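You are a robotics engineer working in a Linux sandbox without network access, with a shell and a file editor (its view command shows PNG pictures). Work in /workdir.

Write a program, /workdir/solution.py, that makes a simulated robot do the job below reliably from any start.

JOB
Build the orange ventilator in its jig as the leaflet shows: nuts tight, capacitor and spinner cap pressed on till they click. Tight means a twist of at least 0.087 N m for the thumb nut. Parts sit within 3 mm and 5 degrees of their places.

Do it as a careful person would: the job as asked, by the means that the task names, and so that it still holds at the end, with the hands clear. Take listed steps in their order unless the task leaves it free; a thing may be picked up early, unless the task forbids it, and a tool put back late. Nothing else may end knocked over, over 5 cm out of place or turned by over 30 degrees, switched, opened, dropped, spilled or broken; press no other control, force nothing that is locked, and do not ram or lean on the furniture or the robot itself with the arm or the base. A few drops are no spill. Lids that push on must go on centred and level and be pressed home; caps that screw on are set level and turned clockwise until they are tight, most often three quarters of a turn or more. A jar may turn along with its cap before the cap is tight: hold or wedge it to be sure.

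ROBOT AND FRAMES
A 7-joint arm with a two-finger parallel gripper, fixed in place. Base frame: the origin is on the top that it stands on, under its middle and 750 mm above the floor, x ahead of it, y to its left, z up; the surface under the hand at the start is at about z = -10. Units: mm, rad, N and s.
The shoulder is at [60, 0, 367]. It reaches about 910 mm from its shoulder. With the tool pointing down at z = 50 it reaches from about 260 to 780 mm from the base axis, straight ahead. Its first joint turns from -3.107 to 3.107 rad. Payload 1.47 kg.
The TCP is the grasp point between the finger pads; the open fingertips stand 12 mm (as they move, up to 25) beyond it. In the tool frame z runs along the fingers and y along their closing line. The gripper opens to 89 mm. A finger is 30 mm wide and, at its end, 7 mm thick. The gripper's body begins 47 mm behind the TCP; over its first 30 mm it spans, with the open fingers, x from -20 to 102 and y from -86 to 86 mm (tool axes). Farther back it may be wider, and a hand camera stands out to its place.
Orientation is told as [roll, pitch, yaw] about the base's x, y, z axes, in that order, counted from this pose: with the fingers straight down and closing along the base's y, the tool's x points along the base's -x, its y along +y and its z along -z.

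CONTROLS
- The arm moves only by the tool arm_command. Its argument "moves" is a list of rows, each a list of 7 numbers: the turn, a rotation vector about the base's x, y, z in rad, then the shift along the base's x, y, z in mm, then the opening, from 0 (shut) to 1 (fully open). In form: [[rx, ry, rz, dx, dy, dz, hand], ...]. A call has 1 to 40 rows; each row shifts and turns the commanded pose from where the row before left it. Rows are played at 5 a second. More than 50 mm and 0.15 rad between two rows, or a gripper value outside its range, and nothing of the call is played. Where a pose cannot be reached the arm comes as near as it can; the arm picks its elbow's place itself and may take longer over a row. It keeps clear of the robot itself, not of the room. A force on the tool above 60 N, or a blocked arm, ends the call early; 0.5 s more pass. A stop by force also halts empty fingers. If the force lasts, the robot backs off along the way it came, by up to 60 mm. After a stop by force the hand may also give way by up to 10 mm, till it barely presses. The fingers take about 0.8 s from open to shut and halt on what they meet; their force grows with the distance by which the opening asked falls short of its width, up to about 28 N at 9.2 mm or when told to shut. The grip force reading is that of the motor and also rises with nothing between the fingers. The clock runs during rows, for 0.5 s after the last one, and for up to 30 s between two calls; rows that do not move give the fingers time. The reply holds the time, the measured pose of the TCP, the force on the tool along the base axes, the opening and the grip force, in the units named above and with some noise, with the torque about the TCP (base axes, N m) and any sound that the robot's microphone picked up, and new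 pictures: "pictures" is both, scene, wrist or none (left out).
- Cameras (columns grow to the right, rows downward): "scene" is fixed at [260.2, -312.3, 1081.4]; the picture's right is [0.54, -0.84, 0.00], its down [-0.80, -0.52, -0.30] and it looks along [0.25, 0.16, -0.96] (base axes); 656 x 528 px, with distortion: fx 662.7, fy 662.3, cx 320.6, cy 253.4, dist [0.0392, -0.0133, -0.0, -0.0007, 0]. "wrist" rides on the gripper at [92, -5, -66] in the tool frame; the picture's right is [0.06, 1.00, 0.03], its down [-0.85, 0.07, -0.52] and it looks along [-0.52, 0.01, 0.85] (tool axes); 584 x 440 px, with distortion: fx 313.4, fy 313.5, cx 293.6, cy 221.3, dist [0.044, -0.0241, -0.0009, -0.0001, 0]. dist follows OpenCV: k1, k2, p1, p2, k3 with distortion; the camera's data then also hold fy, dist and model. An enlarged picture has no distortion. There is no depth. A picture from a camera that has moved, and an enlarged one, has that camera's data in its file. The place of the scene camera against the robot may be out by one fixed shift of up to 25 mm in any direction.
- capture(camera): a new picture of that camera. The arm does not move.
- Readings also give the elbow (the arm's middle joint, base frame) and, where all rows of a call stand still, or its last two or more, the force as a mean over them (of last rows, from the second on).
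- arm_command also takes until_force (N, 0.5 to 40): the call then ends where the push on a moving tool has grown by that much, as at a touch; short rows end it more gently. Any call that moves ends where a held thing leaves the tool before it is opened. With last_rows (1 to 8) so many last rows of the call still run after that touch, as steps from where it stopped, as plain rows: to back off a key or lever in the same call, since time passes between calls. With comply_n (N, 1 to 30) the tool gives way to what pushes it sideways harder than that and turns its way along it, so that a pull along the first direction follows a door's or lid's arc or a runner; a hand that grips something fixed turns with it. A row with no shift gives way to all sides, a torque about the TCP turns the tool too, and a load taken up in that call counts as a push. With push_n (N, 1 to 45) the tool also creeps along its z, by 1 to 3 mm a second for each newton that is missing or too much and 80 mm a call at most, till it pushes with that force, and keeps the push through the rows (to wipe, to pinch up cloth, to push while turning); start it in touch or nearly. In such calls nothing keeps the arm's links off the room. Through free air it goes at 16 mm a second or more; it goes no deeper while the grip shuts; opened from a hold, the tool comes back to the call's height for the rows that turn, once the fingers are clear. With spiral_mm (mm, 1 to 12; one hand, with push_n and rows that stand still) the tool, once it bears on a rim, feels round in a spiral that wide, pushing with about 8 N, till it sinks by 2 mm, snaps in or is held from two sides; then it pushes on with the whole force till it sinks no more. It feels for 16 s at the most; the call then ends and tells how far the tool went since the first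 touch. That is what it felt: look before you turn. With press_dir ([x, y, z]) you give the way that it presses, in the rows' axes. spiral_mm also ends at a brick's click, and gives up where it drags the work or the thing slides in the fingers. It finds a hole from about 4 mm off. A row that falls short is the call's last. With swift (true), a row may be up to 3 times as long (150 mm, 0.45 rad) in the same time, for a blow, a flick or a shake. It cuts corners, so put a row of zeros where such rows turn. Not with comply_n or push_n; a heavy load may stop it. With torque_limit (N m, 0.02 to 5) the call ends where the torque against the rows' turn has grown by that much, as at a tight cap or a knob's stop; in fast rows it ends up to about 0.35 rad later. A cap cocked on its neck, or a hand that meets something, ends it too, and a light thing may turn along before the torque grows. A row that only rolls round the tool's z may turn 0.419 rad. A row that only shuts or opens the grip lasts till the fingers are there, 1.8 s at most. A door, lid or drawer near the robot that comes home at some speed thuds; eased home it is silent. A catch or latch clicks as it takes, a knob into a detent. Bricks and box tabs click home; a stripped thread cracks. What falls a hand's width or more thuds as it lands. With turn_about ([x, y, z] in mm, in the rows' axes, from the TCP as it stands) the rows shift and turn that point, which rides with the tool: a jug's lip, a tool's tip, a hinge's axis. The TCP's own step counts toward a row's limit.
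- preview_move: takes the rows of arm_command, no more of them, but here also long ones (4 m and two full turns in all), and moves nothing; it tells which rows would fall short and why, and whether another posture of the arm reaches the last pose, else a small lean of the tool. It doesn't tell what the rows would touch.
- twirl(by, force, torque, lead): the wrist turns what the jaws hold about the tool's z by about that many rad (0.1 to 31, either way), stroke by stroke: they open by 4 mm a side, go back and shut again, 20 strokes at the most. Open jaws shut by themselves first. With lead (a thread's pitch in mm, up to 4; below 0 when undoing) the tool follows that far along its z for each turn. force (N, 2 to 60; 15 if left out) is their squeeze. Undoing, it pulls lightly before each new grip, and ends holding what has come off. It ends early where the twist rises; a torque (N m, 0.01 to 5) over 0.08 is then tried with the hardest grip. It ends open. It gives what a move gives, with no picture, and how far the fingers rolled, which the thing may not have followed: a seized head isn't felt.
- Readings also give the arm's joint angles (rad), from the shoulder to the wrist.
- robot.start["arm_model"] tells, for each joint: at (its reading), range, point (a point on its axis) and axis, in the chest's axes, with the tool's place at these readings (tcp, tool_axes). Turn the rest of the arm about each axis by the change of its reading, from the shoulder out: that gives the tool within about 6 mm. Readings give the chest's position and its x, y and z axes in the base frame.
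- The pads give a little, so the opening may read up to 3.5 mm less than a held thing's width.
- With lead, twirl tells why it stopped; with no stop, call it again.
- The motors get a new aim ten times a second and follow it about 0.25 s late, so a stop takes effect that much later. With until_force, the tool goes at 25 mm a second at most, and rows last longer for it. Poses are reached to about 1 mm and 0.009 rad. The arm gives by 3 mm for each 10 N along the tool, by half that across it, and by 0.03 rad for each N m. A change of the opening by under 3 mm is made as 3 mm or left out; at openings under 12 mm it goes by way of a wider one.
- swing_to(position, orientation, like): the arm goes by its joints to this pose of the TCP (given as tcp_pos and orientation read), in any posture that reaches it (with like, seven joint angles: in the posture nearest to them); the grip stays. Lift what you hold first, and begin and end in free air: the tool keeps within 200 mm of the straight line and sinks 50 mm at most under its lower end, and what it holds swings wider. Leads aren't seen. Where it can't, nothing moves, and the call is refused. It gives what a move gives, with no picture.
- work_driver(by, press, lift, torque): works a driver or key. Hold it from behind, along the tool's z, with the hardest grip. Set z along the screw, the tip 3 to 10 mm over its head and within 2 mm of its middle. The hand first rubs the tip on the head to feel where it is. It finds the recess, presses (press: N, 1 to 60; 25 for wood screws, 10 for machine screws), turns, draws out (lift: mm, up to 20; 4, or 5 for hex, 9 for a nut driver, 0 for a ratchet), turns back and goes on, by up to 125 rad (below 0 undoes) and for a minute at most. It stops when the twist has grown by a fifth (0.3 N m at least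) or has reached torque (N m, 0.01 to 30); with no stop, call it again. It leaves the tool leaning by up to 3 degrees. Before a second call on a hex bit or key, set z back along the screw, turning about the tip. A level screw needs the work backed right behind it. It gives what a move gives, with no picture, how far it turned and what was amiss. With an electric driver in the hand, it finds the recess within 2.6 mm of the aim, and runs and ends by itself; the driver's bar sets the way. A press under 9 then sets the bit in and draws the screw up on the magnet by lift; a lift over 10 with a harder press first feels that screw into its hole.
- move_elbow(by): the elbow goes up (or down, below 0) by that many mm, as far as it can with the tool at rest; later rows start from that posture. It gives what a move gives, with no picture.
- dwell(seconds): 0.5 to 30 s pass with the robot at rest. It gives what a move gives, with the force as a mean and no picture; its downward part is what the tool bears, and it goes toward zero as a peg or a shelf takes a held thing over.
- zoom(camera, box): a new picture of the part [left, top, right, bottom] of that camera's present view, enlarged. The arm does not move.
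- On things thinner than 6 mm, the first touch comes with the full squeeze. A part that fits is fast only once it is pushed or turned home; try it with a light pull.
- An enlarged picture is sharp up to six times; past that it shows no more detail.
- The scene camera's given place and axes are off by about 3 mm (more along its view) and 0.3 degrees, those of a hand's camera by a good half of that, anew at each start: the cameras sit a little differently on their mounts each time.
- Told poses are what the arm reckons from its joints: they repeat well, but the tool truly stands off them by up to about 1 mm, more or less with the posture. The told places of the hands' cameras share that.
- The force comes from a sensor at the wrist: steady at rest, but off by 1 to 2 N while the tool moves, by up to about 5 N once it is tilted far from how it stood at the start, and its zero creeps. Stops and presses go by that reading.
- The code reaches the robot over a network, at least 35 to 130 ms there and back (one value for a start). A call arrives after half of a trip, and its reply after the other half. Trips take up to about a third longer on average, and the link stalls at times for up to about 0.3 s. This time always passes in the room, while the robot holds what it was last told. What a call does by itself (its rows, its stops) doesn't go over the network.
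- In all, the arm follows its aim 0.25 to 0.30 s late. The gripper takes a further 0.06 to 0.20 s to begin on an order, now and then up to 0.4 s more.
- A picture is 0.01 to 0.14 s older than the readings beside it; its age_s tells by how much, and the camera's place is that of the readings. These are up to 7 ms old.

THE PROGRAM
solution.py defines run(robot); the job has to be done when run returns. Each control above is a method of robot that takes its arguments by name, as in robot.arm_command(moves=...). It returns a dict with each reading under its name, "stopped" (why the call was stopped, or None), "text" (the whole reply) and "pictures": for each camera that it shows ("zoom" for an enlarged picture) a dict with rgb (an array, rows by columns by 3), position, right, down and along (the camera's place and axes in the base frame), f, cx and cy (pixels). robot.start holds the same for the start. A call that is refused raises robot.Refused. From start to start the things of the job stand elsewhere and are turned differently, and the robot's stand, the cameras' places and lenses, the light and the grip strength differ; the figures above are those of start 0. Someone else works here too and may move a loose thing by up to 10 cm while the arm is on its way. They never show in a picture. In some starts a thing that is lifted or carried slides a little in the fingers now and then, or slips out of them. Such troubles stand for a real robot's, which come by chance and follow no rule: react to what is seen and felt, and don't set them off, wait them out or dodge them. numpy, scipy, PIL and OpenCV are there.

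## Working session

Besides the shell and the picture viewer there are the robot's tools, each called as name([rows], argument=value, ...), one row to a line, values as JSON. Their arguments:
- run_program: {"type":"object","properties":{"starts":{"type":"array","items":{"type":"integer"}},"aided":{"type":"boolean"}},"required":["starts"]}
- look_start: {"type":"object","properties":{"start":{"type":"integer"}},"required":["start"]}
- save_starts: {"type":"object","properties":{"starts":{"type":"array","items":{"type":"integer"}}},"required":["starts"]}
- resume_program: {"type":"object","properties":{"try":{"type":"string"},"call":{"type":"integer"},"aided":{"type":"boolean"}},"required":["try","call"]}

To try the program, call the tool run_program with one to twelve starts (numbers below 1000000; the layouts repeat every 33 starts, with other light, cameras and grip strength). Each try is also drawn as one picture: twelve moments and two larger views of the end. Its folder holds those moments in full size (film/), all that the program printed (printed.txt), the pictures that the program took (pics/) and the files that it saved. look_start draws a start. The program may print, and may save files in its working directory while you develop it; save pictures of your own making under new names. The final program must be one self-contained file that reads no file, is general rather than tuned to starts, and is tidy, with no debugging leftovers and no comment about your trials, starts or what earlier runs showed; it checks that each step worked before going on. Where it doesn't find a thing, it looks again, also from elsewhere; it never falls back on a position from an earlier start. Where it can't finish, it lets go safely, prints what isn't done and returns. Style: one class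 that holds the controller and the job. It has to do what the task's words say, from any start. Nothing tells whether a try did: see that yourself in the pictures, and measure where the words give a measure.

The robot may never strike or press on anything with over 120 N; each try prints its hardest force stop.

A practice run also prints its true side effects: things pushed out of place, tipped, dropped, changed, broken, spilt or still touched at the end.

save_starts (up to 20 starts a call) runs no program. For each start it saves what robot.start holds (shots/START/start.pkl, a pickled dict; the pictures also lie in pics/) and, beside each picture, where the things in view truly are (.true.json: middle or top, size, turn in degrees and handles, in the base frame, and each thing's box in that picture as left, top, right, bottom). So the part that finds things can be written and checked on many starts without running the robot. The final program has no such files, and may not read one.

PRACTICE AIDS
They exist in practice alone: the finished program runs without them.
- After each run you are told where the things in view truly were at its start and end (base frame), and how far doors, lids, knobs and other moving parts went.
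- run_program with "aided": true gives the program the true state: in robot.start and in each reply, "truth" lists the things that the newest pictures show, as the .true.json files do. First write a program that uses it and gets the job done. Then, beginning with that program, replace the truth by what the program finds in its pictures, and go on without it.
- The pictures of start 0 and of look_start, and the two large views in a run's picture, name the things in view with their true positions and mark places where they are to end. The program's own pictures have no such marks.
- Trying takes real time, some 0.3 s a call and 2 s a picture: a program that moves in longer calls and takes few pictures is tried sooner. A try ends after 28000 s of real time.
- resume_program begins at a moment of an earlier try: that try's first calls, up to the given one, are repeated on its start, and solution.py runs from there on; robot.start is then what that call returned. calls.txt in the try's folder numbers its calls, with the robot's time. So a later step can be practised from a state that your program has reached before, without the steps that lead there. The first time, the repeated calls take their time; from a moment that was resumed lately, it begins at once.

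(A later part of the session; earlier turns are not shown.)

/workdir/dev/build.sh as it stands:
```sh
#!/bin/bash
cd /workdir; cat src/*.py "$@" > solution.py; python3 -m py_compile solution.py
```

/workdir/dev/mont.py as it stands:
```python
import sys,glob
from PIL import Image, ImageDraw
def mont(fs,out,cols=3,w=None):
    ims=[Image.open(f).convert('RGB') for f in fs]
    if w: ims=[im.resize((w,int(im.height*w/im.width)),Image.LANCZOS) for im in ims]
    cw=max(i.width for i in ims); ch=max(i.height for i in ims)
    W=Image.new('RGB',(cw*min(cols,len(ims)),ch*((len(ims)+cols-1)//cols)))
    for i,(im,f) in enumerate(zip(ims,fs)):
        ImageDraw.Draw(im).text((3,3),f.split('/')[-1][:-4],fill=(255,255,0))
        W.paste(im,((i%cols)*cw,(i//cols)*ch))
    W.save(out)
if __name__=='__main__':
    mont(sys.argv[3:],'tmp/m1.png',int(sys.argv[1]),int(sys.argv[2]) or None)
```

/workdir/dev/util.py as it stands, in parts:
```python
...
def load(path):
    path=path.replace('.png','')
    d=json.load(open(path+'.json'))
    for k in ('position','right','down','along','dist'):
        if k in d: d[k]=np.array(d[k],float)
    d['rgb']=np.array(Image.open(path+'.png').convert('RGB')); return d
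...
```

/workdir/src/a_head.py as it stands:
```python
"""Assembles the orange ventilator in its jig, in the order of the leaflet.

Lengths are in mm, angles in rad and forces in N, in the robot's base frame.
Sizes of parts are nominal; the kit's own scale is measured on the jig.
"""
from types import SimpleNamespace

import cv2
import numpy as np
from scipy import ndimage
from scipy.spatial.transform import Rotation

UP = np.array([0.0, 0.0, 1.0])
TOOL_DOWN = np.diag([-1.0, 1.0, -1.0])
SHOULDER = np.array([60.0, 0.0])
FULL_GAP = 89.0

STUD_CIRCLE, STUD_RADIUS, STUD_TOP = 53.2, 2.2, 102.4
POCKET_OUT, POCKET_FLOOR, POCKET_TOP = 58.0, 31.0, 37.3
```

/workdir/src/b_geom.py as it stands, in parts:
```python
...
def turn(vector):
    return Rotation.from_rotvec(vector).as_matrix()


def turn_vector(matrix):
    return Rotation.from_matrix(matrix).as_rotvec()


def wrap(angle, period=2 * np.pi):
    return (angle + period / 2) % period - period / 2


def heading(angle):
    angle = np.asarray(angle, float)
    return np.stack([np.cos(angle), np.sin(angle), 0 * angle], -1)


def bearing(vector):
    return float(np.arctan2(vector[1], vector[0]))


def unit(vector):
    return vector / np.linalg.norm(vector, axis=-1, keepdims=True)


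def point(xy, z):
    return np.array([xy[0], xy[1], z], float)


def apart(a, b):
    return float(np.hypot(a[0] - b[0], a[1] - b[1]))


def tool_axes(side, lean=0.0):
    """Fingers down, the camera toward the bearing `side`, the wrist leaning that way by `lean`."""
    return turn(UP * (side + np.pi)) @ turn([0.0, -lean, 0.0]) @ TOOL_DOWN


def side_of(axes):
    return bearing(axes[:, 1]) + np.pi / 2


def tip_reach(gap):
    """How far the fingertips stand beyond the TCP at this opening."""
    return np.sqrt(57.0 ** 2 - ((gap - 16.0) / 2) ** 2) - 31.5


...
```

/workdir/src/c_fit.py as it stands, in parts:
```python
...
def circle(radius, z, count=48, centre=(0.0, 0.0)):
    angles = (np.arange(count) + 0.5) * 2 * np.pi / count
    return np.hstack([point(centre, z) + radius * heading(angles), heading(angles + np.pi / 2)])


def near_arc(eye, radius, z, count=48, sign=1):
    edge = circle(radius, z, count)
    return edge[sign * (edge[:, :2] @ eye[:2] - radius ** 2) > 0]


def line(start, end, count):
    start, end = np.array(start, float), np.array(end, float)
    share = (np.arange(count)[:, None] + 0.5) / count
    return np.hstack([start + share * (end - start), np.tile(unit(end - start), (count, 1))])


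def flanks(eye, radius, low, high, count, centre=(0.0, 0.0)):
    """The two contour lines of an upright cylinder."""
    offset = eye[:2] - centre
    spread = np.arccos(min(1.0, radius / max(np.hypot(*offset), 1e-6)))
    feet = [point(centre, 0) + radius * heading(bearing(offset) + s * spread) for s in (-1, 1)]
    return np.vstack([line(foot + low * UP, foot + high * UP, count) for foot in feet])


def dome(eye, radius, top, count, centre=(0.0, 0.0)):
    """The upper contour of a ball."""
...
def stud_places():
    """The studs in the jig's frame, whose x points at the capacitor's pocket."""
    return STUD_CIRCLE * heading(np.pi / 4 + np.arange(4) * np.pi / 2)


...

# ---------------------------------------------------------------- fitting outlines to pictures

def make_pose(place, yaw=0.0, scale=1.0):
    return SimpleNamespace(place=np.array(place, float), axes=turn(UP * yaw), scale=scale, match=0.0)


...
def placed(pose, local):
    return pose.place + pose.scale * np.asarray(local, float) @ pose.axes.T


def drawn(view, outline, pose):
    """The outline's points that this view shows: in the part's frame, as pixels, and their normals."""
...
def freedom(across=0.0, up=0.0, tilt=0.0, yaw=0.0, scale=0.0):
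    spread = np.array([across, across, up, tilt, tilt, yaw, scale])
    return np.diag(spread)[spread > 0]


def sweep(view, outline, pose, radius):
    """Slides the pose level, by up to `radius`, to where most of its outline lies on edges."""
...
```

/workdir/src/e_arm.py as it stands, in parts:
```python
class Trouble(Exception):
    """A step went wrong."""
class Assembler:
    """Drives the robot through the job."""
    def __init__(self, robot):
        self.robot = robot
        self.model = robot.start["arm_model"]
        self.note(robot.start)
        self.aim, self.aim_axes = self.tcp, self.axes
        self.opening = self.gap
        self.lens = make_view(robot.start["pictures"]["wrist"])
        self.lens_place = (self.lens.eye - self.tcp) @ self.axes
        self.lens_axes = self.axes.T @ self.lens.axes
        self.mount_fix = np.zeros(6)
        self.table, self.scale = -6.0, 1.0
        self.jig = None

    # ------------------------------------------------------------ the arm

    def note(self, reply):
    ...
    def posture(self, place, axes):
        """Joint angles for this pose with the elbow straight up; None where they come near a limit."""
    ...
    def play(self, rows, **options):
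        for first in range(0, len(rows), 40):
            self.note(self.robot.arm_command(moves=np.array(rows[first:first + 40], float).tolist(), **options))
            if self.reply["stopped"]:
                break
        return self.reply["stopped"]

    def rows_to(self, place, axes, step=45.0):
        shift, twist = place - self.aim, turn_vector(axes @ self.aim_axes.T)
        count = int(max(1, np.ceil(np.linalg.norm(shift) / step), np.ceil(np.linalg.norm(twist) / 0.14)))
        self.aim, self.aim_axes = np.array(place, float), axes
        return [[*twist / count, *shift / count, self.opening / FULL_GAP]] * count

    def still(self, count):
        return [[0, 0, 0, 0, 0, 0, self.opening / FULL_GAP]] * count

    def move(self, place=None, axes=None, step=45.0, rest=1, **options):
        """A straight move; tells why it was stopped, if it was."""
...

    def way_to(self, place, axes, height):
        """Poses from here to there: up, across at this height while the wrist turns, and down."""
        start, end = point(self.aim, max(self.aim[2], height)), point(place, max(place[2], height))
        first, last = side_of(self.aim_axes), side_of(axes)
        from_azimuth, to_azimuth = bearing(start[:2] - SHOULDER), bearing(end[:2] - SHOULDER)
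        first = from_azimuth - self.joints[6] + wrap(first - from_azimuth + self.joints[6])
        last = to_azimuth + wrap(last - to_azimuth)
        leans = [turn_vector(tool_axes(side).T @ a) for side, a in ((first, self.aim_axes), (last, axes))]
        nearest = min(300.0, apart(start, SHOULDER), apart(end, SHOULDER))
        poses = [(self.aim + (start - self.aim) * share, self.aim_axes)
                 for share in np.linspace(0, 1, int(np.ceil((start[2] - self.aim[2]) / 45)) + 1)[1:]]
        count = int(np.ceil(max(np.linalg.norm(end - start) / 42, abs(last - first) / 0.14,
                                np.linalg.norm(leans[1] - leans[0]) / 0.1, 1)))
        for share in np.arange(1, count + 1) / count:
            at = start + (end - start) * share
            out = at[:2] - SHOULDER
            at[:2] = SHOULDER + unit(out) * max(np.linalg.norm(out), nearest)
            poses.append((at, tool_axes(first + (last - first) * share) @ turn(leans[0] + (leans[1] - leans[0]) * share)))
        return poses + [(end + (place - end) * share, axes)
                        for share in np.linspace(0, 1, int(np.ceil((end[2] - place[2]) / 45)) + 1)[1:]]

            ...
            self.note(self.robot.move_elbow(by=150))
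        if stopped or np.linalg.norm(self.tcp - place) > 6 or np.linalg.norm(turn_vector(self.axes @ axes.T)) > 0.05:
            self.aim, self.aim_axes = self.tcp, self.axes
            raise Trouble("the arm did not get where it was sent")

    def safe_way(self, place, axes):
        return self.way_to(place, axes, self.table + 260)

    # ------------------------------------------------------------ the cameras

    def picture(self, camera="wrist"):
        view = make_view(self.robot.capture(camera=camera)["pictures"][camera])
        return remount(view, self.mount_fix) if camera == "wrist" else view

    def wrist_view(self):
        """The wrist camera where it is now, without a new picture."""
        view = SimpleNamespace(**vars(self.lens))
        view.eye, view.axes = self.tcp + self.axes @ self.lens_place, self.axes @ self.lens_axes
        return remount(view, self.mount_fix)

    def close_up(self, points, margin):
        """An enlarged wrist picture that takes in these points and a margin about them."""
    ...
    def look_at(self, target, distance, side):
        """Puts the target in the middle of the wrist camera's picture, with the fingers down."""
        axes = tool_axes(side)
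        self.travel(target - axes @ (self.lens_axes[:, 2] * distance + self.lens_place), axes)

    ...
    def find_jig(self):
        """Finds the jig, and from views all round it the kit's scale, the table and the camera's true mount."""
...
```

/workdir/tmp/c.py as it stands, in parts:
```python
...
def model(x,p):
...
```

View /workdir/tmp/m1.png

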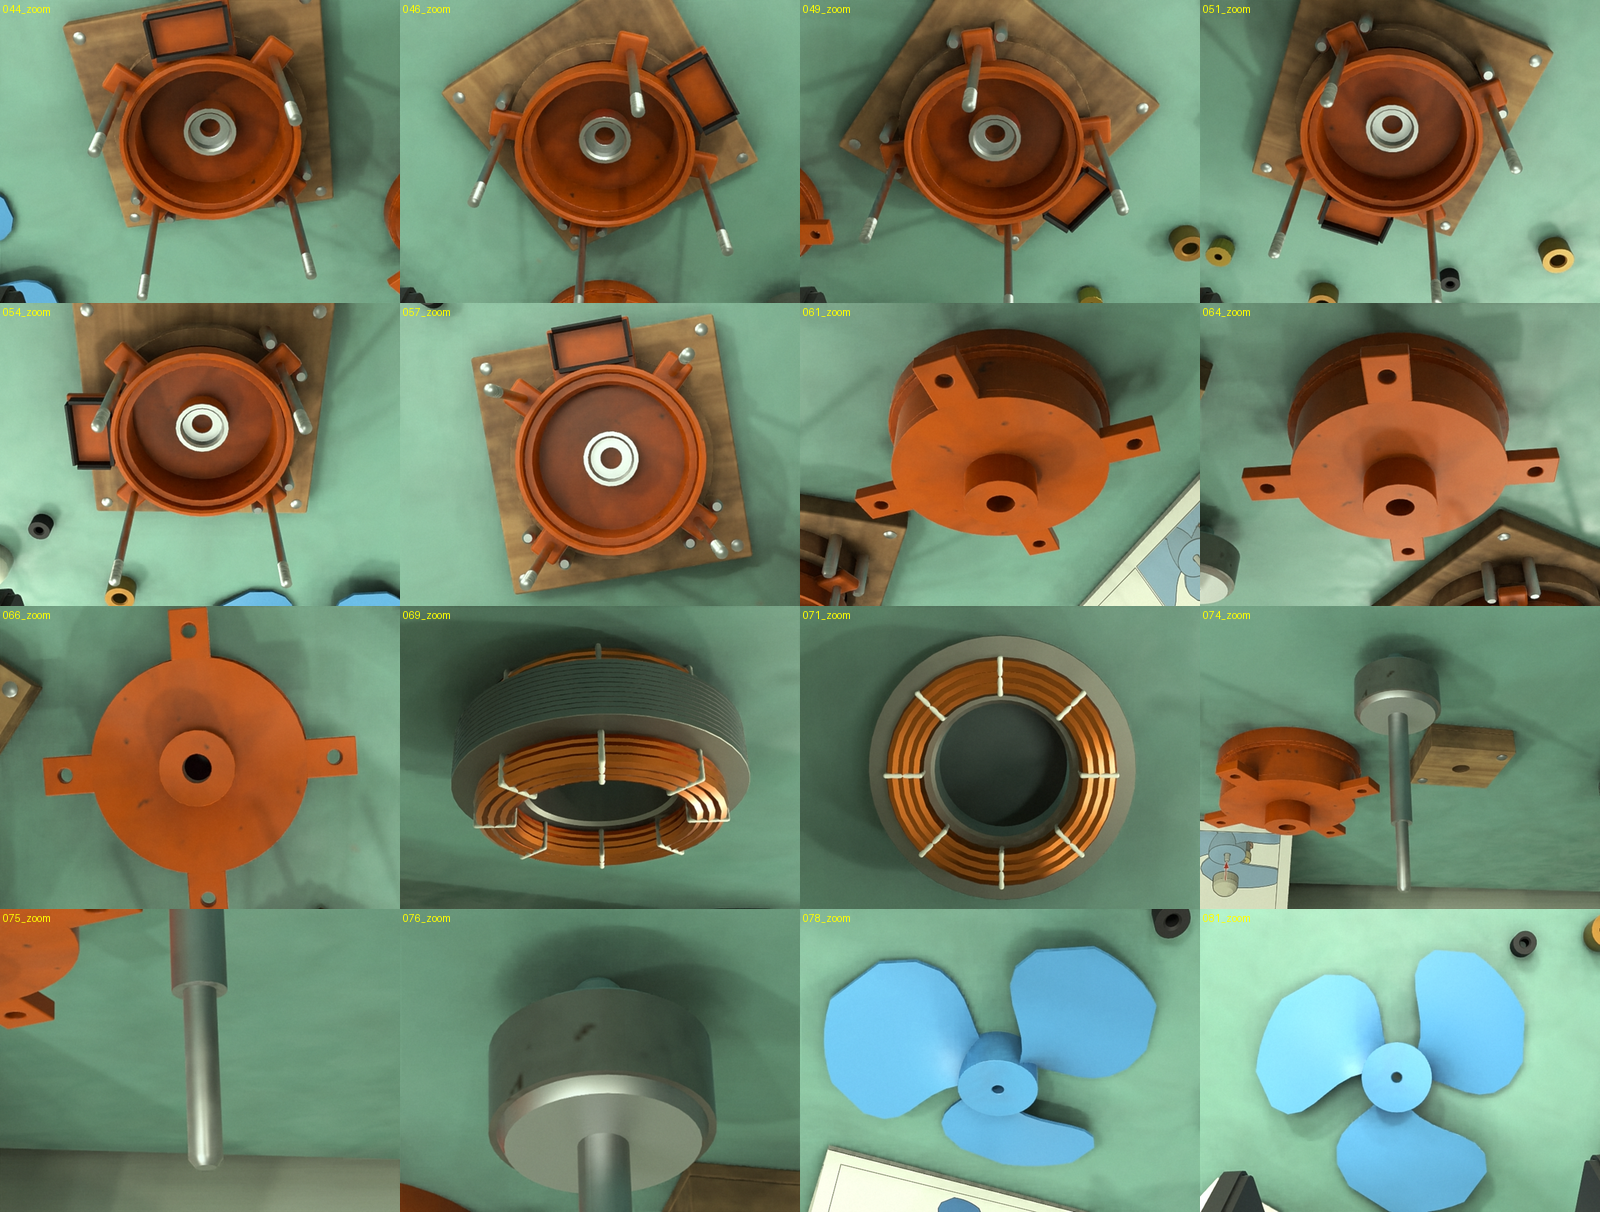

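```bash
cd /workdir && python3 - <<'E'
import re
s=open('src/c_fit.py').read()
i=s.index('# ---------------------------------------------------------------- fitting outlines')
head,tail=s[:i],s[i:]
head=head.rstrip()+'''


def ring_outline(radius, height, bore, foot=True):
    def outline(eye):
        edges = [circle(radius, height, 60), circle(bore, height, 30), flanks(eye, radius, height / 3, height - 1, 5)]
        return np.vstack(edges + [near_arc(eye, radius, 0.0, 30)] * foot)
    return outline


def box_outline(length, width, height):
    half = np.array([length, width, height]) / 2

    def outline(eye):
        facing = np.sign(eye - half * UP) * (np.abs(eye - half * UP) > half)
        edges = []
        for axis in range(3):
            a, b = (axis + 1) % 3, (axis + 2) % 3
            for sign_a, sign_b in ((-1, -1), (-1, 1), (1, -1), (1, 1)):
                if facing[a] == sign_a or facing[b] == sign_b:
                    middle, along = half * UP, np.eye(3)[axis] * (half[axis] - 2)
                    middle[a], middle[b] = middle[a] + sign_a * half[a], middle[b] + sign_b * half[b]
                    edges.append(line(middle - along, middle + along, int(half[axis])))
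        return np.vstack(edges)
    return outline


def cap_outline(eye):
    """A low cylinder under a flattened dome."""
    stretch, waist = np.array([1.0, 1.0, 10.0 / 14.0]), 12.0 * UP
    sight = (eye - waist) / stretch / 14.0
    share = 1 / (sight @ sight)
    across = unit(np.cross(UP, sight))
    over = np.cross(unit(sight), across)
    angles = np.arange(60)[:, None] * np.pi / 30
    rim = sight * share + np.sqrt(1 - share) * (np.cos(angles) * across + np.sin(angles) * over)
    contour = np.hstack([waist + 14.0 * rim * stretch, (np.cos(angles) * over - np.sin(angles) * across) * stretch])
    return np.vstack([contour[rim[:, 2] > 0], flanks(eye, 14.0, 1, 12, 6), near_arc(eye, 14.0, 0.0, 60)])


def stator_outline(eye):
    return np.vstack([circle(42.6, 27.6, 120), near_arc(eye, 21.6, 27.6, 48, -1), flanks(eye, 42.6, 10, 26, 5)])


def shaft_outline(eye):
    return np.vstack([flanks(eye, 4.75, 66, 87, 12), flanks(eye, 3.0, 92, 117, 16), near_arc(eye, 4.75, 88.5, 20),
                      near_arc(eye, 2.2, 119.5, 16, -1)])


def rotor_outline(eye):
    return np.vstack([circle(18.1, 34.4, 60), circle(21.0, 31.0, 60), flanks(eye, 21.0, 10, 30, 8),
                      flanks(eye, 4.75, 38, 66, 12), shaft_outline(eye)])


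def shell_outline(eye):
    edges = [circle(14.4, 46.4, 48), circle(5.2, 46.4, 24)]
    rim = circle(42.8, 32.3, 96)
    edges.append(rim[np.abs(rim[:, :2]).min(1) > 10])
    lug = np.vstack([circle(2.9, 32.3, 12, (STUD_CIRCLE, 0)), line((45, 7.5, 32.3), (61, 7.5, 32.3), 6),
                     line((45, -7.5, 32.3), (61, -7.5, 32.3), 6), line((62, -7, 32.3), (62, 7, 32.3), 6)])
    return np.vstack(edges + [(lug.reshape(-1, 3) @ turn(UP * k * np.pi / 2)).reshape(-1, 6) for k in range(4)])


def hub_outline(eye):
    return np.vstack([circle(16.5, 21.0, 72), circle(3.1, 21.0, 36)])


def kind(outline, radius, height, width, tips):
    """A kind of part: its size, the width at which it is held and the fingertips' height on it."""
    return SimpleNamespace(outline=outline, radius=radius, height=height, width=width, tips=tips)


KINDS = {
    "lying capacitor": kind(box_outline(25.0, 34.0, 17.0), 20.0, 17.0, 34.0, 3.0),
    "capacitor": kind(box_outline(17.0, 34.0, 25.0), 18.0, 25.0, 34.0, 9.0),
    "bush": kind(ring_outline(10.4, 13.4, 5.95), 10.4, 13.4, 20.8, 6.8),
    "stator": kind(stator_outline, 42.6, 36.0, 71.2, 28.6),
    "rotor": kind(rotor_outline, 21.0, 119.5, 9.5, 58.0),
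    "spacer": kind(ring_outline(8.5, 11.5, 6.0), 8.5, 11.5, 17.0, 4.5),
    "front shell": kind(shell_outline, 62.0, 46.4, 28.8, 33.8),
    "grommet": kind(ring_outline(7.15, 9.6, 3.7), 7.15, 9.6, 14.3, 1.5),
    "nut": kind(ring_outline(8.4, 12.0, 2.65, foot=False), 8.5, 12.0, 17.0, 3.5),
    "impeller": kind(hub_outline, 84.0, 21.0, 33.0, 12.0),
    "cap": kind(cap_outline, 14.0, 22.0, 28.0, 2.5),
}


'''
open('src/c_fit.py','w').write(head+tail)
E
cat > src/d_hand.py <<'E'


# ---------------------------------------------------------------- room for the hand

def hand_boxes(gap, closed):
    """The hand as boxes in the tool's frame: least corner, greatest corner, and the room that each wants."""
    tip, inner = tip_reach(closed), gap / 2
    boxes = [((-37, -50, -150), (37, 50, -75), 15), ((-25, -50, -75), (25, 50, -45), 10),
             ((-14, -min(inner + 49, 86), -85), (14, min(inner + 49, 86), -38), 12),
             ((-55, -16, -117), (-33, 16, -78), 15), ((20, -25, -110), (107, 18, -58), 15),
             ((-50, -50, -300), (50, 50, -150), 25)]
    for low, high, near, far in ((closed / 2 + 1, inner + 7, tip - 8, tip), (closed / 2 + 1, inner + 13, tip - 38, tip - 8),
                                 (inner, inner + 30, -40, tip - 38)):
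        boxes += [((-15, low, near), (15, high, far), 6), ((-15, -high, near), (15, -low, far), 6)]
    return [np.array(column, float) for column in zip(*boxes)]


def crowding(obstacles, place, axes, gap, closed):
    """How badly the hand would be hemmed in at this pose: 0 with room all round, 1 or more at a touch."""
    low, high, room = hand_boxes(gap, closed)
    local = (obstacles[np.linalg.norm(obstacles - place, axis=1) < 330] - place) @ axes
    if not len(local):
        return 0.0
    clear = np.maximum(low[:, None] - local, local - high[:, None]).max(-1).min(1)
    return float((np.maximum(1 - clear / room, 0) ** 2).sum())


def column_points(place, radius, height):
    """Points over the surface of an upright cylinder."""
    rings = [circle(radius, z, max(8, int(radius * 1.5))) for z in np.arange(height, 0, -8.0)]
    rings += [circle(r, height, max(4, int(r * 1.5))) for r in np.arange(radius - 5, 0, -5.0)]
    return place + np.vstack(rings)[:, :3]
E
python3 - <<'E'
s=open('/workdir/src/e_arm.py').read()
a=s.index('    def way_to'); b=s.index('    # ------------------------------------------------------------ the cameras')
s=s[:a]+'''    def way_across(self, place, axes):
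        """Poses on the way to this one, round the robot's base, with the wrist turning within its range."""
        start, first, last = self.aim, side_of(self.aim_axes), side_of(axes)
        from_azimuth, to_azimuth = bearing(start[:2] - SHOULDER), bearing(place[:2] - SHOULDER)
        first = from_azimuth - self.joints[6] + wrap(first - from_azimuth + self.joints[6])
        last = to_azimuth + wrap(last - to_azimuth)
        leans = [turn_vector(tool_axes(side).T @ a) for side, a in ((first, self.aim_axes), (last, axes))]
        nearest = min(300.0, apart(start, SHOULDER), apart(place, SHOULDER))
        count = int(np.ceil(max(np.linalg.norm(place - start) / 42, abs(last - first) / 0.14,
                                np.linalg.norm(leans[1] - leans[0]) / 0.1, 1)))
        for share in np.arange(1, count + 1) / count:
            at = start + (place - start) * share
            out = at[:2] - SHOULDER
            at[:2] = SHOULDER + unit(out) * max(np.linalg.norm(out), nearest)
            yield at, tool_axes(first + (last - first) * share) @ turn(leans[0] + (leans[1] - leans[0]) * share)

    def overhead(self, place, axes):
        """A place over this one that is clear of all on the table and within reach."""
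        above = point(place, max(place[2], self.table + TRAVEL_HEIGHT))
        outward = heading(bearing(place[:2] - SHOULDER))
        for shift in (0, -15, 15, -30, 30, -50, 50, -80, 80, -120):
            if self.posture(above + shift * outward, axes) is not None:
                return above + shift * outward
        return above

    def raise_elbow(self):
        """Takes the elbow back to straight up where it has drifted aside."""
        joints = self.posture(self.aim, self.aim_axes)
        if abs(self.joints[2]) > 0.3 and joints is not None:
            angles = Rotation.from_matrix(self.aim_axes @ TOOL_DOWN).as_euler("xyz")
            try:
                self.note(self.robot.swing_to(position=self.aim.tolist(), orientation=angles.tolist(), like=joints.tolist()))
            except self.robot.Refused:
                self.note(self.robot.move_elbow(by=150))

    def follow(self, poses):
        stopped = self.play([row for at, axes in poses for row in self.rows_to(at, axes, 49.0)])
        if stopped or np.linalg.norm(self.tcp - self.aim) > 10:
            self.aim, self.aim_axes = self.tcp, self.axes
            raise Trouble("the arm did not get where it was sent")

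    def travel(self, place, axes):
        """Goes to a pose over the top of all that stands on the table."""
        place = np.array(place, float)
        if np.linalg.norm(place - self.aim) > 25 or np.linalg.norm(turn_vector(axes @ self.aim_axes.T)) > 0.15:
            self.follow([(self.overhead(self.aim, self.aim_axes), self.aim_axes)])
            self.follow(list(self.way_across(self.overhead(place, axes), axes)))
            self.raise_elbow()
        self.follow([(place, axes), (place, axes)])

'''+s[b:]
s=s.replace("        self.jig = None\n","        self.jig = None\n        self.things, self.clutter, self.built = [], np.zeros((0, 3)), []\n        self.held = None\n")
open('/workdir/src/e_arm.py','w').write(s)
h=open('/workdir/src/a_head.py').read()
h=h.replace("FULL_GAP = 89.0\n","FULL_GAP = 89.0\nTRAVEL_HEIGHT = 260.0\n")
open('/workdir/src/a_head.py','w').write(h)
E
cat > src/f_handle.py <<'E'

    # ------------------------------------------------------------ taking parts

    def obstacles(self, but=None):
        """Points on all that the hand has to keep clear of."""
        return np.vstack([self.clutter] + self.built + [thing.points for thing in self.things if thing is not but])

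    def best_side(self, place, sides, gap, closed, but=None, lean=0.0):
        """Of these sides for the camera, the one within reach that leaves the hand most room."""
        obstacles, azimuth = self.obstacles(but), bearing(place[:2] - SHOULDER)
        costs = [crowding(obstacles, place, tool_axes(side, lean), gap, closed) + 0.02 * wrap(side - azimuth) ** 2
                 for side in sides]
        for index in np.argsort(costs):
            axes = tool_axes(sides[index], lean)
            if all(self.posture(place + rise * UP, axes) is not None for rise in (0, 70)):
                return sides[index]
        return None

    def measure(self, name, pose, search=12.0):
        """A part's pose on the table, from a close picture."""
        part = KINDS[name]
        view = self.close_up(placed(pose, part.outline((self.wrist_view().eye - pose.place) @ pose.axes)[:, :3]), search + 4)
        pose = sweep(view, part.outline, pose, search)
        return fit([view], part.outline, pose, freedom(across=2, yaw=0.1, scale=0.02), (10, 7, 5, 3, 2))

    def grip(self, opening):
        self.opening = opening
        self.play(self.still(1))

    def held_pose(self):
        held = self.held
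        return SimpleNamespace(place=self.tcp + self.axes @ held.place, axes=self.axes @ held.axes, scale=held.scale, match=0.0)

    def hold(self, name, pose):
        self.held = SimpleNamespace(name=name, place=(pose.place - self.tcp) @ self.axes, axes=self.axes.T @ pose.axes,
                                    scale=pose.scale, gap=self.gap)

    def take(self, thing, sides=None, tips=None):
        part, pose = KINDS[thing.name], thing.pose
        width = part.width * self.scale
        gap = min(FULL_GAP, width + 14)
        rise = ((part.tips if tips is None else tips) * self.scale + tip_reach(width)) * UP
        sides = np.arange(24) * np.pi / 12 if sides is None else sides
        side = self.best_side(pose.place + rise, sides, gap, width, thing)
        if side is None:
            raise Trouble(f"the {thing.name} is out of reach")
        axes = tool_axes(side)
        self.opening = FULL_GAP
        self.travel(pose.place + (part.height + 65) * UP, axes)
        pose = self.measure(thing.name, pose)
        if part.radius > 17 and thing.name != "rotor" and thing.name != "stator":
            axes = tool_axes(side + wrap(bearing(pose.axes[:, 0]) - bearing(thing.pose.axes[:, 0])))
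        self.opening = gap
        self.move(pose.place + (part.height + 8 + tip_reach(gap)) * UP, axes, rest=2)
        self.lower(pose.place + rise, 4.0)
        self.grip(0.0)
        view = self.close_up(placed(pose, part.outline((self.wrist_view().eye - pose.place) @ pose.axes)[:, :3]), 6)
        pose = fit([view], part.outline, pose, freedom(across=1, yaw=0.03, scale=0.01), (10, 7, 5, 3, 2))
        self.hold(thing.name, pose)
        self.things.remove(thing)
        self.move(self.aim + 15 * UP, step=8.0, rest=0)

    def lower(self, place, force, step=5.0):
        """Goes to the place slowly, taking out what the tool stands aside; tells whether it met something."""
        aside = (self.aim - self.tcp) * [1, 1, 0]
        return self.move(place + np.clip(aside, -1, 1), step=step, until_force=force)

    # ------------------------------------------------------------ putting parts in

    def sight(self, outline, pose, spread=1.0):
        """One picture of the held part and of where it is to go; gives the pose of the latter."""
        part, mine = KINDS[self.held.name], self.held_pose()
        eye = self.wrist_view().eye
        points = [placed(p, o((eye - p.place) @ p.axes)[:, :3]) for o, p in ((part.outline, mine), (outline, pose))]
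        view = self.close_up(points[0], 7)
        x, y, z = self.axes.T
        slips = [[*x * 1.5, 0, 0, 0, 0], [*y * 0.3, 0, 0, 0, 0], [*z * 1.5, 0, 0, 0, 0], [0, 0, 0, *y * 0.03, 0]]
        mine = fit([view], part.outline, mine, slips, (14, 10, 7, 5, 3, 2))
        self.hold(self.held.name, mine)
        return fit([self.close_up(points[1], 5)], outline, pose, freedom(across=spread), (10, 7, 5, 3, 2))

    def tcp_for(self, foot, axes=None):
        """Where the TCP is when the held part's foot is here."""
        return foot - (self.aim_axes if axes is None else axes) @ self.held.place

    def let_go(self, clear=8.0, rise=25.0):
        self.grip(min(FULL_GAP, self.held.gap + clear))
        self.held = None
        self.move(self.aim + rise * UP, step=10.0, rest=0)
E
cat > dev/harness.py <<'E'


# ================= dev harness
import pickle, traceback, os, re, sys
np.set_printoptions(precision=2, suppress=True, linewidth=160)
LOG = open('log.txt', 'w')
def log(*a):
    print(*a, file=LOG, flush=True)
class Counting:
    def __init__(s, robot, n=0):
        s._r, s.n, s.start, s.Refused = robot, n, robot.start, robot.Refused
    def __getattr__(s, name):
        f = getattr(s._r, name)
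        def call(**k):
            s.n += 1
            try:
                r = f(**k)
            except s._r.Refused as e:
                log(f'#{s.n} {name} REFUSED', str(e)[:200]); raise
            if name not in ('zoom', 'capture'):
                extra = [l for l in r['text'].split('\n') if not re.match(r'(time|tcp_pos|orientation|wrist_force|ft_torque|finger_gap|grip_force|joint angles|elbow|chest)', l)]
                o = {a: b for a, b in k.items() if a not in ('moves', 'position', 'orientation', 'like')}
                log(f"#{s.n} t{r['time']:.0f} {name[:5]}{len(k.get('moves', []))} {o or ''} p{r['tcp_pos']} F{r['wrist_force']} gap{r['finger_gap']} gf{r['grip_force']} q3={r['joint angles'][2]:.1f}", ' | '.join(extra)[:400])
            return r
        return call
_fit = fit
FITS = [0]
def fit(views, outline, pose, *a, **k):
    r = _fit(views, outline, pose, *a, **k)
    FITS[0] += 1
    who = sys._getframe(1).f_code.co_name
    log(f'  fit{FITS[0]} {who} match {r.match:.2f} at {r.place} moved {r.place - pose.place} turn {np.degrees(turn_vector(r.axes @ pose.axes.T))} scale {r.scale:.3f}')
    if len(views) == 1:
        im = views[0].rgb.copy()
        for u, v in drawn(views[0], outline, r)[1]:
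            cv2.circle(im, (int(u * 16), int(v * 16)), 20, (255, 0, 255), -1, cv2.LINE_AA, 4)
        cv2.imwrite(f'fit{FITS[0]:03d}.jpg', im[..., ::-1])
    return r
def save_state(a, tag):
    d = {k: v for k, v in vars(a).items() if k not in ('robot', 'reply') and not callable(v)}
    pickle.dump((a.robot.n, a.robot.start['chest position'], d), open(f'state_{tag}.pkl', 'wb'))
    log(f'== state {tag} at call {a.robot.n}')
def load_state(robot, path):
    n, chest, d = pickle.load(open(path, 'rb'))
    a = Assembler.__new__(Assembler); vars(a).update(d)
    a.robot = Counting(robot, n); a.reply = robot.start
    return a
NAMES = {'bronze bush': 'bush', 'wound stator': 'stator', 'motor rotor': 'rotor', 'nylon spacer': 'spacer', 'front shell': 'front shell', 'black grommet': 'grommet', 'fan impeller': 'impeller', 'thumb nut': 'nut', 'run capacitor': 'lying capacitor', 'spinner cap': 'cap'}
def mk(a, name, xy, yaw=0.0):
    p = make_pose(point(xy, a.table), yaw, a.scale); k = KINDS[name]
    pts = column_points(p.place, k.radius, k.height) if name != 'rotor' else np.vstack([column_points(p.place, 21, 35), column_points(p.place, 5, 120)])
    return SimpleNamespace(name=name, pose=p, points=pts)
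def from_truth(a, truth):
    for t in truth:
        if t['name'] in NAMES:
            a.things.append(mk(a, NAMES[t['name']], t['centre'], np.radians(t['yaw'])))
    g = np.array([[-140 - d, u, min(2 * d, 270)] for d in range(0, 160, 8) for u in range(-220, 220, 12)], float)
    a.clutter = placed(a.jig, g)
    a.built = [column_points(a.jig.place, 70, 12), column_points(a.jig.place, 48, 38)] + [column_points(placed(a.jig, s), 2.2, 103) for s in stud_places()]
def first(a, name):
    return [t for t in a.things if t.name == name][0]
def guarded(f):
    def run(robot):
        try:
            f(robot)
        except Exception:
            log(traceback.format_exc()); print(traceback.format_exc()[-700:])
    return run
def touch_table(a, t):
    a.opening = 20; a.travel(t + 40 * UP, tool_axes(bearing(t[:2] - SHOULDER)))
    a.move(t + 15 * UP, step=1.5, until_force=2.5)
    dz = a.tcp[2] - tip_reach(a.gap) - a.table; log('touch dz', dz)
    a.mount_fix[:3] += a.lens_axes.T @ [0, 0, -dz]; a.table += dz; a.jig.place[2] += dz
    a.move(a.aim + 20 * UP)
E
cat > dev/t1.py <<'E'
def put(a, local, entry, home, sides, outline, ref, force=6.0):
    k = KINDS[a.held.name]; target = placed(a.jig, point(local, 0))
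    side = a.best_side(a.tcp_for(target + home * UP), sides, a.gap + 8, a.gap)
    axes = tool_axes(side)
    a.travel(a.tcp_for(target + (entry + 25) * UP, axes), axes)
    seen = a.sight(outline, ref)
    target = target + (seen.place - ref.place)
    a.move(a.tcp_for(target + (entry + 4) * UP), step=10, rest=2)
    log('  aside', a.held_pose().place - target)
    a.lower(a.tcp_for(target + (home - 4) * UP), force, step=2.5)
    log('  ==> foot at', a.held_pose().place - target, 'in kit units', (a.held_pose().place[2] - a.table) / a.scale)

@guarded
def run(robot):
    a = Assembler(Counting(robot)); a.find_jig(); j = a.jig; yaw = bearing(j.axes[:, 0])
    touch_table(a, point((400, -100), a.table))
    from_truth(a, robot.start['truth']); a.things.append(mk(a, 'cap', (519, -297)))
    save_state(a, 'jig')
    quarters = yaw + np.arange(4) * np.pi / 2
    a.take(first(a, 'bush'))
    put(a, (0, 0), 26.2, 20.4, quarters, seat_outline, j)
    a.let_go(); save_state(a, 'bush')
    a.take(first(a, 'stator'))
    put(a, (0, 0), 38, 22, quarters, jig_outline, j)
    a.let_go(); save_state(a, 'stator')
    a.look_at(j.place + 40 * UP, 230, yaw + 2); a.close_up(j.place + 40 * UP, 70)
E
dev/build.sh dev/harness.py dev/t1.py
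```

```text
(no output)
```

run_program(starts=[3], aided=true)

```text
start 3: the program ran to its end; ended at 66 s after 46 calls; force stops 0; side effects: none; picture: runs/009_start3/film.png
truly, at the start (base frame, mm): bronze bush middle [428.0, -226.0, 3.0], turned -41.0 degrees; bronze bush middle [594.0, -240.0, 3.0], turned 41.0 degrees; wound stator middle [261.0, 201.0, 14.0], turned 70.0 degrees; motor rotor middle [359.0, -5.0, 56.0], turned 95.0 degrees; nylon spacer middle [571.0, -341.0, 2.0], turned -157.0 degrees; front shell middle [475.0, 61.0, 20.0], turned 42.0 degrees; black grommet middle [277.0, -147.0, 1.0], turned 93.0 degrees; black grommet middle [643.0, -243.0, 1.0], turned -59.0 degrees; black grommet middle [632.0, -325.0, 1.0], turned 20.0 degrees; black grommet middle [519.0, -240.0, 1.0], turned 29.0 degrees; fan impeller middle [732.0, -184.0, 7.0], turned -49.0 degrees; thumb nut middle [432.0, -307.0, 3.0], turned 157.0 degrees; thumb nut middle [380.0, -162.0, 3.0], turned -173.0 degrees; thumb nut middle [224.0, -32.0, 3.0], turned 177.0 degrees; thumb nut middle [546.0, -417.0, 3.0], turned -92.0 degrees; run capacitor middle [335.0, -214.0, 5.0], turned -6.0 degrees
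truly, at the end (base frame, mm): bronze bush middle [525.0, -104.0, 24.0], turned -51.0 degrees; bronze bush middle [594.0, -240.0, 3.0], turned 41.0 degrees; wound stator middle [261.0, 201.0, 14.0], turned 70.0 degrees; motor rotor middle [359.0, -5.0, 56.0], turned 95.0 degrees; nylon spacer middle [571.0, -341.0, 2.0], turned -157.0 degrees; front shell middle [475.0, 61.0, 20.0], turned 42.0 degrees; black grommet middle [277.0, -147.0, 1.0], turned 93.0 degrees; black grommet middle [643.0, -243.0, 1.0], turned -59.0 degrees; black grommet middle [632.0, -325.0, 1.0], turned 20.0 degrees; black grommet middle [519.0, -240.0, 1.0], turned 29.0 degrees; fan impeller middle [732.0, -184.0, 7.0], turned -49.0 degrees; thumb nut middle [432.0, -307.0, 3.0], turned 157.0 degrees; thumb nut middle [380.0, -162.0, 3.0], turned -173.0 degrees; thumb nut middle [224.0, -32.0, 3.0], turned 177.0 degrees; thumb nut middle [546.0, -417.0, 3.0], turned -92.0 degrees; run capacitor middle [335.0, -214.0, 5.0], turned -6.0 degrees
Traceback (most recent call last):
  File "solution.py", line 842, in run
    f(robot)
    ~^^^^^^^
  File "solution.py", line 874, in run
    a.take(first(a, 'stator'))
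    ~~~~~~^^^^^^^^^^^^^^^^^^^^
  File "solution.py", line 734, in take
    raise Trouble(f"the {thing.name} is out of reach")
<run_path>.Trouble: the stator is out of reach
```

```bash
cd /workdir && cat runs/009_start3/log.txt | cut -c1-220; tail -5 runs/009_start3/calls.txt; python3 dev/mont.py 4 380 runs/009_start3/fit00[4-9].jpg
```

```text
#1 t1 arm_c1  p[438.4, -240.8, 331.3] F[0.0, 0.1, -0.1] gap88.9 gf0.0 q3=-0.4 mean force: [0.01, 0.0, -0.01] | joints allow a turn about the tool's z of: [0.349, -5.585]
#2 t8 arm_c33  p[517.5, -168.4, 255.9] F[0.1, -0.3, -0.4] gap88.9 gf0.0 q3=-0.7 joints allow a turn about the tool's z of: [5.585, -0.698]
#3 t10 swing0  p[515.9, -167.5, 254.0] F[0.1, -0.4, -0.4] gap88.9 gf0.0 q3=-0.0 
#4 t11 arm_c2  p[515.8, -166.8, 220.7] F[0.0, -0.3, -0.2] gap88.9 gf0.0 q3=-0.0 joints allow a turn about the tool's z of: [5.411, -0.873]
  fit1 sight_jig match 1.00 at [ 525.19 -107.14   -5.67] moved [ 0.11 -0.11  0.33] turn [0. 0. 0.] scale 1.011
  fit2 sight_jig match 0.87 at [ 525.22 -107.16   -4.48] moved [ 0.02 -0.02  1.18] turn [0.   0.   0.05] scale 1.014
#7 t12 arm_c1  p[515.4, -167.0, 253.4] F[0.1, -0.3, -0.5] gap88.9 gf0.1 q3=-0.0 joints allow a turn about the tool's z of: [5.411, -0.873]
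#8 t16 arm_c14  p[516.2, -84.0, 254.2] F[-0.1, -0.1, -0.2] gap88.9 gf0.1 q3=0.1 joints allow a turn about the tool's z of: [5.411, -0.524]
#9 t17 arm_c3  p[516.1, -84.3, 186.9] F[-0.1, -0.1, 0.0] gap88.9 gf0.1 q3=0.1 joints allow a turn about the tool's z of: [5.585, -0.698]
#11 t18 arm_c2  p[515.9, -84.5, 254.4] F[-0.1, 0.1, 0.1] gap88.9 gf0.0 q3=0.1 joints allow a turn about the tool's z of: [5.411, -0.524]
#12 t21 arm_c11  p[523.9, -31.3, 253.7] F[0.0, -0.1, -0.2] gap88.9 gf0.0 q3=0.1 joints allow a turn about the tool's z of: [4.014, -2.094]
#13 t22 arm_c2  p[524.0, -31.5, 248.9] F[0.0, -0.1, 0.0] gap88.9 gf0.0 q3=0.1 joints allow a turn about the tool's z of: [4.014, -2.094]
#15 t23 arm_c1  p[523.7, -31.2, 253.8] F[-0.1, -0.1, -0.3] gap88.9 gf0.1 q3=0.1 joints allow a turn about the tool's z of: [4.014, -2.094]
#16 t27 arm_c16  p[469.1, -177.3, 253.6] F[-0.1, 0.2, 0.0] gap88.9 gf0.1 q3=-0.1 joints allow a turn about the tool's z of: [2.094, -3.84]
#17 t28 arm_c2  p[469.4, -177.4, 248.6] F[0.0, 0.0, 0.0] gap88.9 gf0.0 q3=-0.1 joints allow a turn about the tool's z of: [2.094, -3.84]
#19 t28 arm_c1  p[469.1, -177.1, 253.5] F[0.2, 0.0, -0.1] gap88.9 gf0.2 q3=-0.1 joints allow a turn about the tool's z of: [2.094, -3.84]
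#20 t32 arm_c15  p[501.0, -107.3, 254.4] F[0.1, -0.2, -0.3] gap88.9 gf0.1 q3=-0.0 joints allow a turn about the tool's z of: [0.524, -5.411]
#21 t33 arm_c3  p[500.6, -107.2, 186.7] F[-0.1, 0.1, -0.1] gap88.9 gf0.1 q3=-0.0 joints allow a turn about the tool's z of: [0.524, -6.283]
  fit3 find_jig match 0.76 at [ 525.72 -104.85   -4.24] moved [0.5  2.31 0.24] turn [ 0.  0. -0.] scale 1.001
#23 t34 arm_c2  p[500.1, -107.4, 255.7] F[0.0, -0.2, -0.3] gap20.3 gf0.0 q3=-0.0 joints allow a turn about the tool's z of: [0.524, -5.411]
#24 t39 arm_c18  p[399.7, -97.8, 255.6] F[0.1, 0.0, -0.2] gap20.3 gf0.0 q3=-0.1 joints allow a turn about the tool's z of: [3.142, -3.84]
#25 t40 arm_c6  p[399.3, -97.9, 35.8] F[-0.1, -0.1, -0.1] gap20.3 gf0.2 q3=-0.1 joints allow a turn about the tool's z of: [4.014, -4.014]
#26 t43 arm_c17 {'until_force': 2.5} p[400.3, -98.1, 21.6] F[0.1, 0.0, 0.3] gap20.3 gf0.0 q3=-0.0 joints allow a turn about the tool's z of: [4.014, -4.014] | stopped in row 12: the force on the tool changed by as much a
touch dz 0.37704125260794097
#27 t44 arm_c2  p[400.1, -98.0, 41.0] F[0.0, -0.1, -0.3] gap20.3 gf0.2 q3=-0.1 joints allow a turn about the tool's z of: [4.014, -4.014]
== state jig at call 27
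#28 t46 arm_c5  p[400.0, -98.0, 256.6] F[0.0, 0.0, -0.1] gap88.9 gf0.0 q3=-0.2 joints allow a turn about the tool's z of: [3.142, -3.84]
#29 t48 arm_c4  p[428.9, -225.5, 256.5] F[0.0, -0.2, -0.1] gap88.9 gf0.0 q3=-0.3 joints allow a turn about the tool's z of: [2.967, -2.967]
#30 t49 swing0  p[427.8, -225.7, 256.2] F[0.0, 0.1, -0.2] gap88.9 gf0.0 q3=-0.3 
#31 t50 arm_c5  p[427.3, -226.0, 74.8] F[0.1, -0.1, -0.2] gap88.9 gf0.1 q3=-0.2 joints allow a turn about the tool's z of: [3.84, -3.84]
  fit4 measure match 0.81 at [ 428.28 -226.12   -3.86] moved [-0.11  0.15  0.  ] turn [0. 0. 0.] scale 0.981
#33 t52 arm_c3  p[428.2, -226.1, 42.0] F[-0.2, -0.1, -0.1] gap34.6 gf0.1 q3=-0.2 mean force: [0.14, -0.18, -0.44] | joints allow a turn about the tool's z of: [3.84, -3.84]
#34 t53 arm_c3 {'until_force': 4.0} p[428.4, -225.9, 28.6] F[0.1, -0.1, -0.1] gap34.6 gf0.0 q3=-0.2 joints allow a turn about the tool's z of: [3.84, -3.84]
#35 t54 arm_c1  p[428.4, -226.0, 28.5] F[0.0, -0.1, -0.1] gap20.3 gf28.1 q3=-0.2 mean force: [0.02, -0.05, -0.07] | joints allow a turn about the tool's z of: [3.84, -3.84]
  fit5 take match 0.73 at [ 429.04 -226.43   -3.86] moved [ 0.76 -0.31  0.  ] turn [0. 0. 0.] scale 0.971
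#37 t56 arm_c2  p[428.3, -225.9, 43.3] F[0.1, -0.1, -0.4] gap20.3 gf28.2 q3=-0.2 joints allow a turn about the tool's z of: [3.84, -3.84]
#38 t57 arm_c5  p[428.0, -225.5, 256.1] F[0.0, -0.1, -0.4] gap20.3 gf27.8 q3=-0.4 joints allow a turn about the tool's z of: [2.967, -2.967]
#39 t59 arm_c4  p[525.1, -103.9, 255.8] F[0.0, 0.0, -0.5] gap20.3 gf28.1 q3=-0.2 joints allow a turn about the tool's z of: [2.618, -3.491]
#40 t60 arm_c5  p[524.9, -104.2, 79.5] F[0.0, 0.2, -0.3] gap20.3 gf28.0 q3=-0.1 joints allow a turn about the tool's z of: [3.316, -4.363]
  fit6 sight match 0.63 at [ 524.98 -104.59   47.3 ] moved [-0.4   0.18  0.16] turn [ 0.64  0.74 -0.  ] scale 0.971
  fit7 sight match 0.56 at [ 525.75 -104.72   -3.86] moved [0.03 0.13 0.  ] turn [0. 0. 0.] scale 1.001
#43 t62 arm_c5  p[525.0, -104.5, 58.2] F[0.0, 0.1, -0.3] gap20.3 gf27.7 q3=-0.1 mean force: [0.06, 0.06, -0.33] | joints allow a turn about the tool's z of: [3.316, -4.363]
  aside [-0.67 -0.17 29.86]
#44 t64 arm_c6 {'until_force': 6.0} p[526.2, -104.5, 49.6] F[0.2, -0.1, 0.2] gap20.3 gf27.8 q3=-0.1 joints allow a turn about the tool's z of: [3.316, -4.363] | stopped in row 6: the force on the tool changed by as much 
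  ==> foot at [ 0.53 -0.17 21.26] in kit units 21.235407274626155
#45 t65 arm_c1  p[526.1, -104.4, 49.6] F[0.1, -0.1, 0.0] gap28.3 gf0.2 q3=-0.1 mean force: [0.11, -0.1, 0.07] | joints allow a turn about the tool's z of: [3.316, -4.363]
#46 t66 arm_c3  p[525.9, -104.3, 74.2] F[0.1, 0.0, -0.3] gap28.3 gf0.0 q3=-0.1 joints allow a turn about the tool's z of: [3.316, -4.363]
== state bush at call 46
Traceback (most recent call last):
  File "solution.py", line 842, in run
    f(robot)
    ~^^^^^^^
  File "solution.py", line 874, in run
    a.take(first(a, 'stator'))
    ~~~~~~^^^^^^^^^^^^^^^^^^^^
  File "solution.py", line 734, in take
    raise Trouble(f"the {thing.name} is out of reach")
<run_path>.Trouble: the stator is out of reach

42 60.5 s zoom
43 62.1 s arm_command
44 64.0 s arm_command
45 65.2 s arm_command
46 66.4 s arm_command
```

View /workdir/tmp/m1.png

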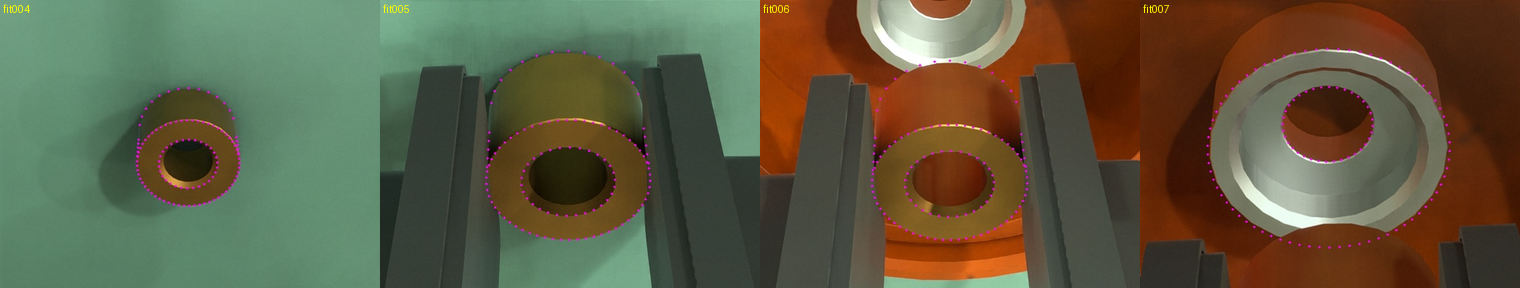

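```bash
cd /workdir && cat > dev/off.py <<'E'
import sys,pickle,glob,os,types,numpy as np
src=''.join(open(f).read() for f in sorted(glob.glob('/workdir/src/*.py')))
exec(src)
np.set_printoptions(precision=2, suppress=True, linewidth=160)
def fake(s):
    st=pickle.load(open(f'/workdir/shots/{s}/start.pkl','rb'))
    return Assembler(types.SimpleNamespace(start=st))
E
python3 - <<'E'
exec(open('/workdir/dev/off.py').read())
a=fake(3)
print(a.model['range'])
for r in (150,200,250,284,330,400,600,700,720,740,760):
    print(r,[ (lambda q: None if q is None else q[[1,3,5]].round(2).tolist())(a.posture(point(SHOULDER,z)+r*heading(.7),tool_axes(.7))) for z in (25,110,260)])
E
grep -h "joint angles" -r runs/009_start3/calls.txt | head -2
```

```text
[[-3.05433, 3.05433], [-2.02458, 2.05949], [-3.05433, 3.05433], [-0.05236, 3.15905], [-3.05433, 3.05433], [-1.65806, 3.10669], [-3.05433, 3.05433]]
150 [None, None, None]
200 [None, None, None]
250 [None, None, None]
284 [[0.38, 2.84, -0.08], None, [-0.58, 2.76, 0.96]]
330 [[0.42, 2.69, 0.02], [0.06, 2.75, 0.33], [-0.39, 2.63, 0.9]]
400 [[0.51, 2.46, 0.17], [0.23, 2.51, 0.41], [-0.14, 2.4, 0.88]]
600 [[0.91, 1.62, 0.62], [0.72, 1.67, 0.76], [0.5, 1.57, 1.08]]
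700 [[1.29, 0.87, 0.98], [1.11, 0.96, 1.08], [0.99, 0.74, 1.41]]
720 [None, [1.28, 0.64, 1.22], None]
740 [None, None, None]
760 [None, None, None]
```

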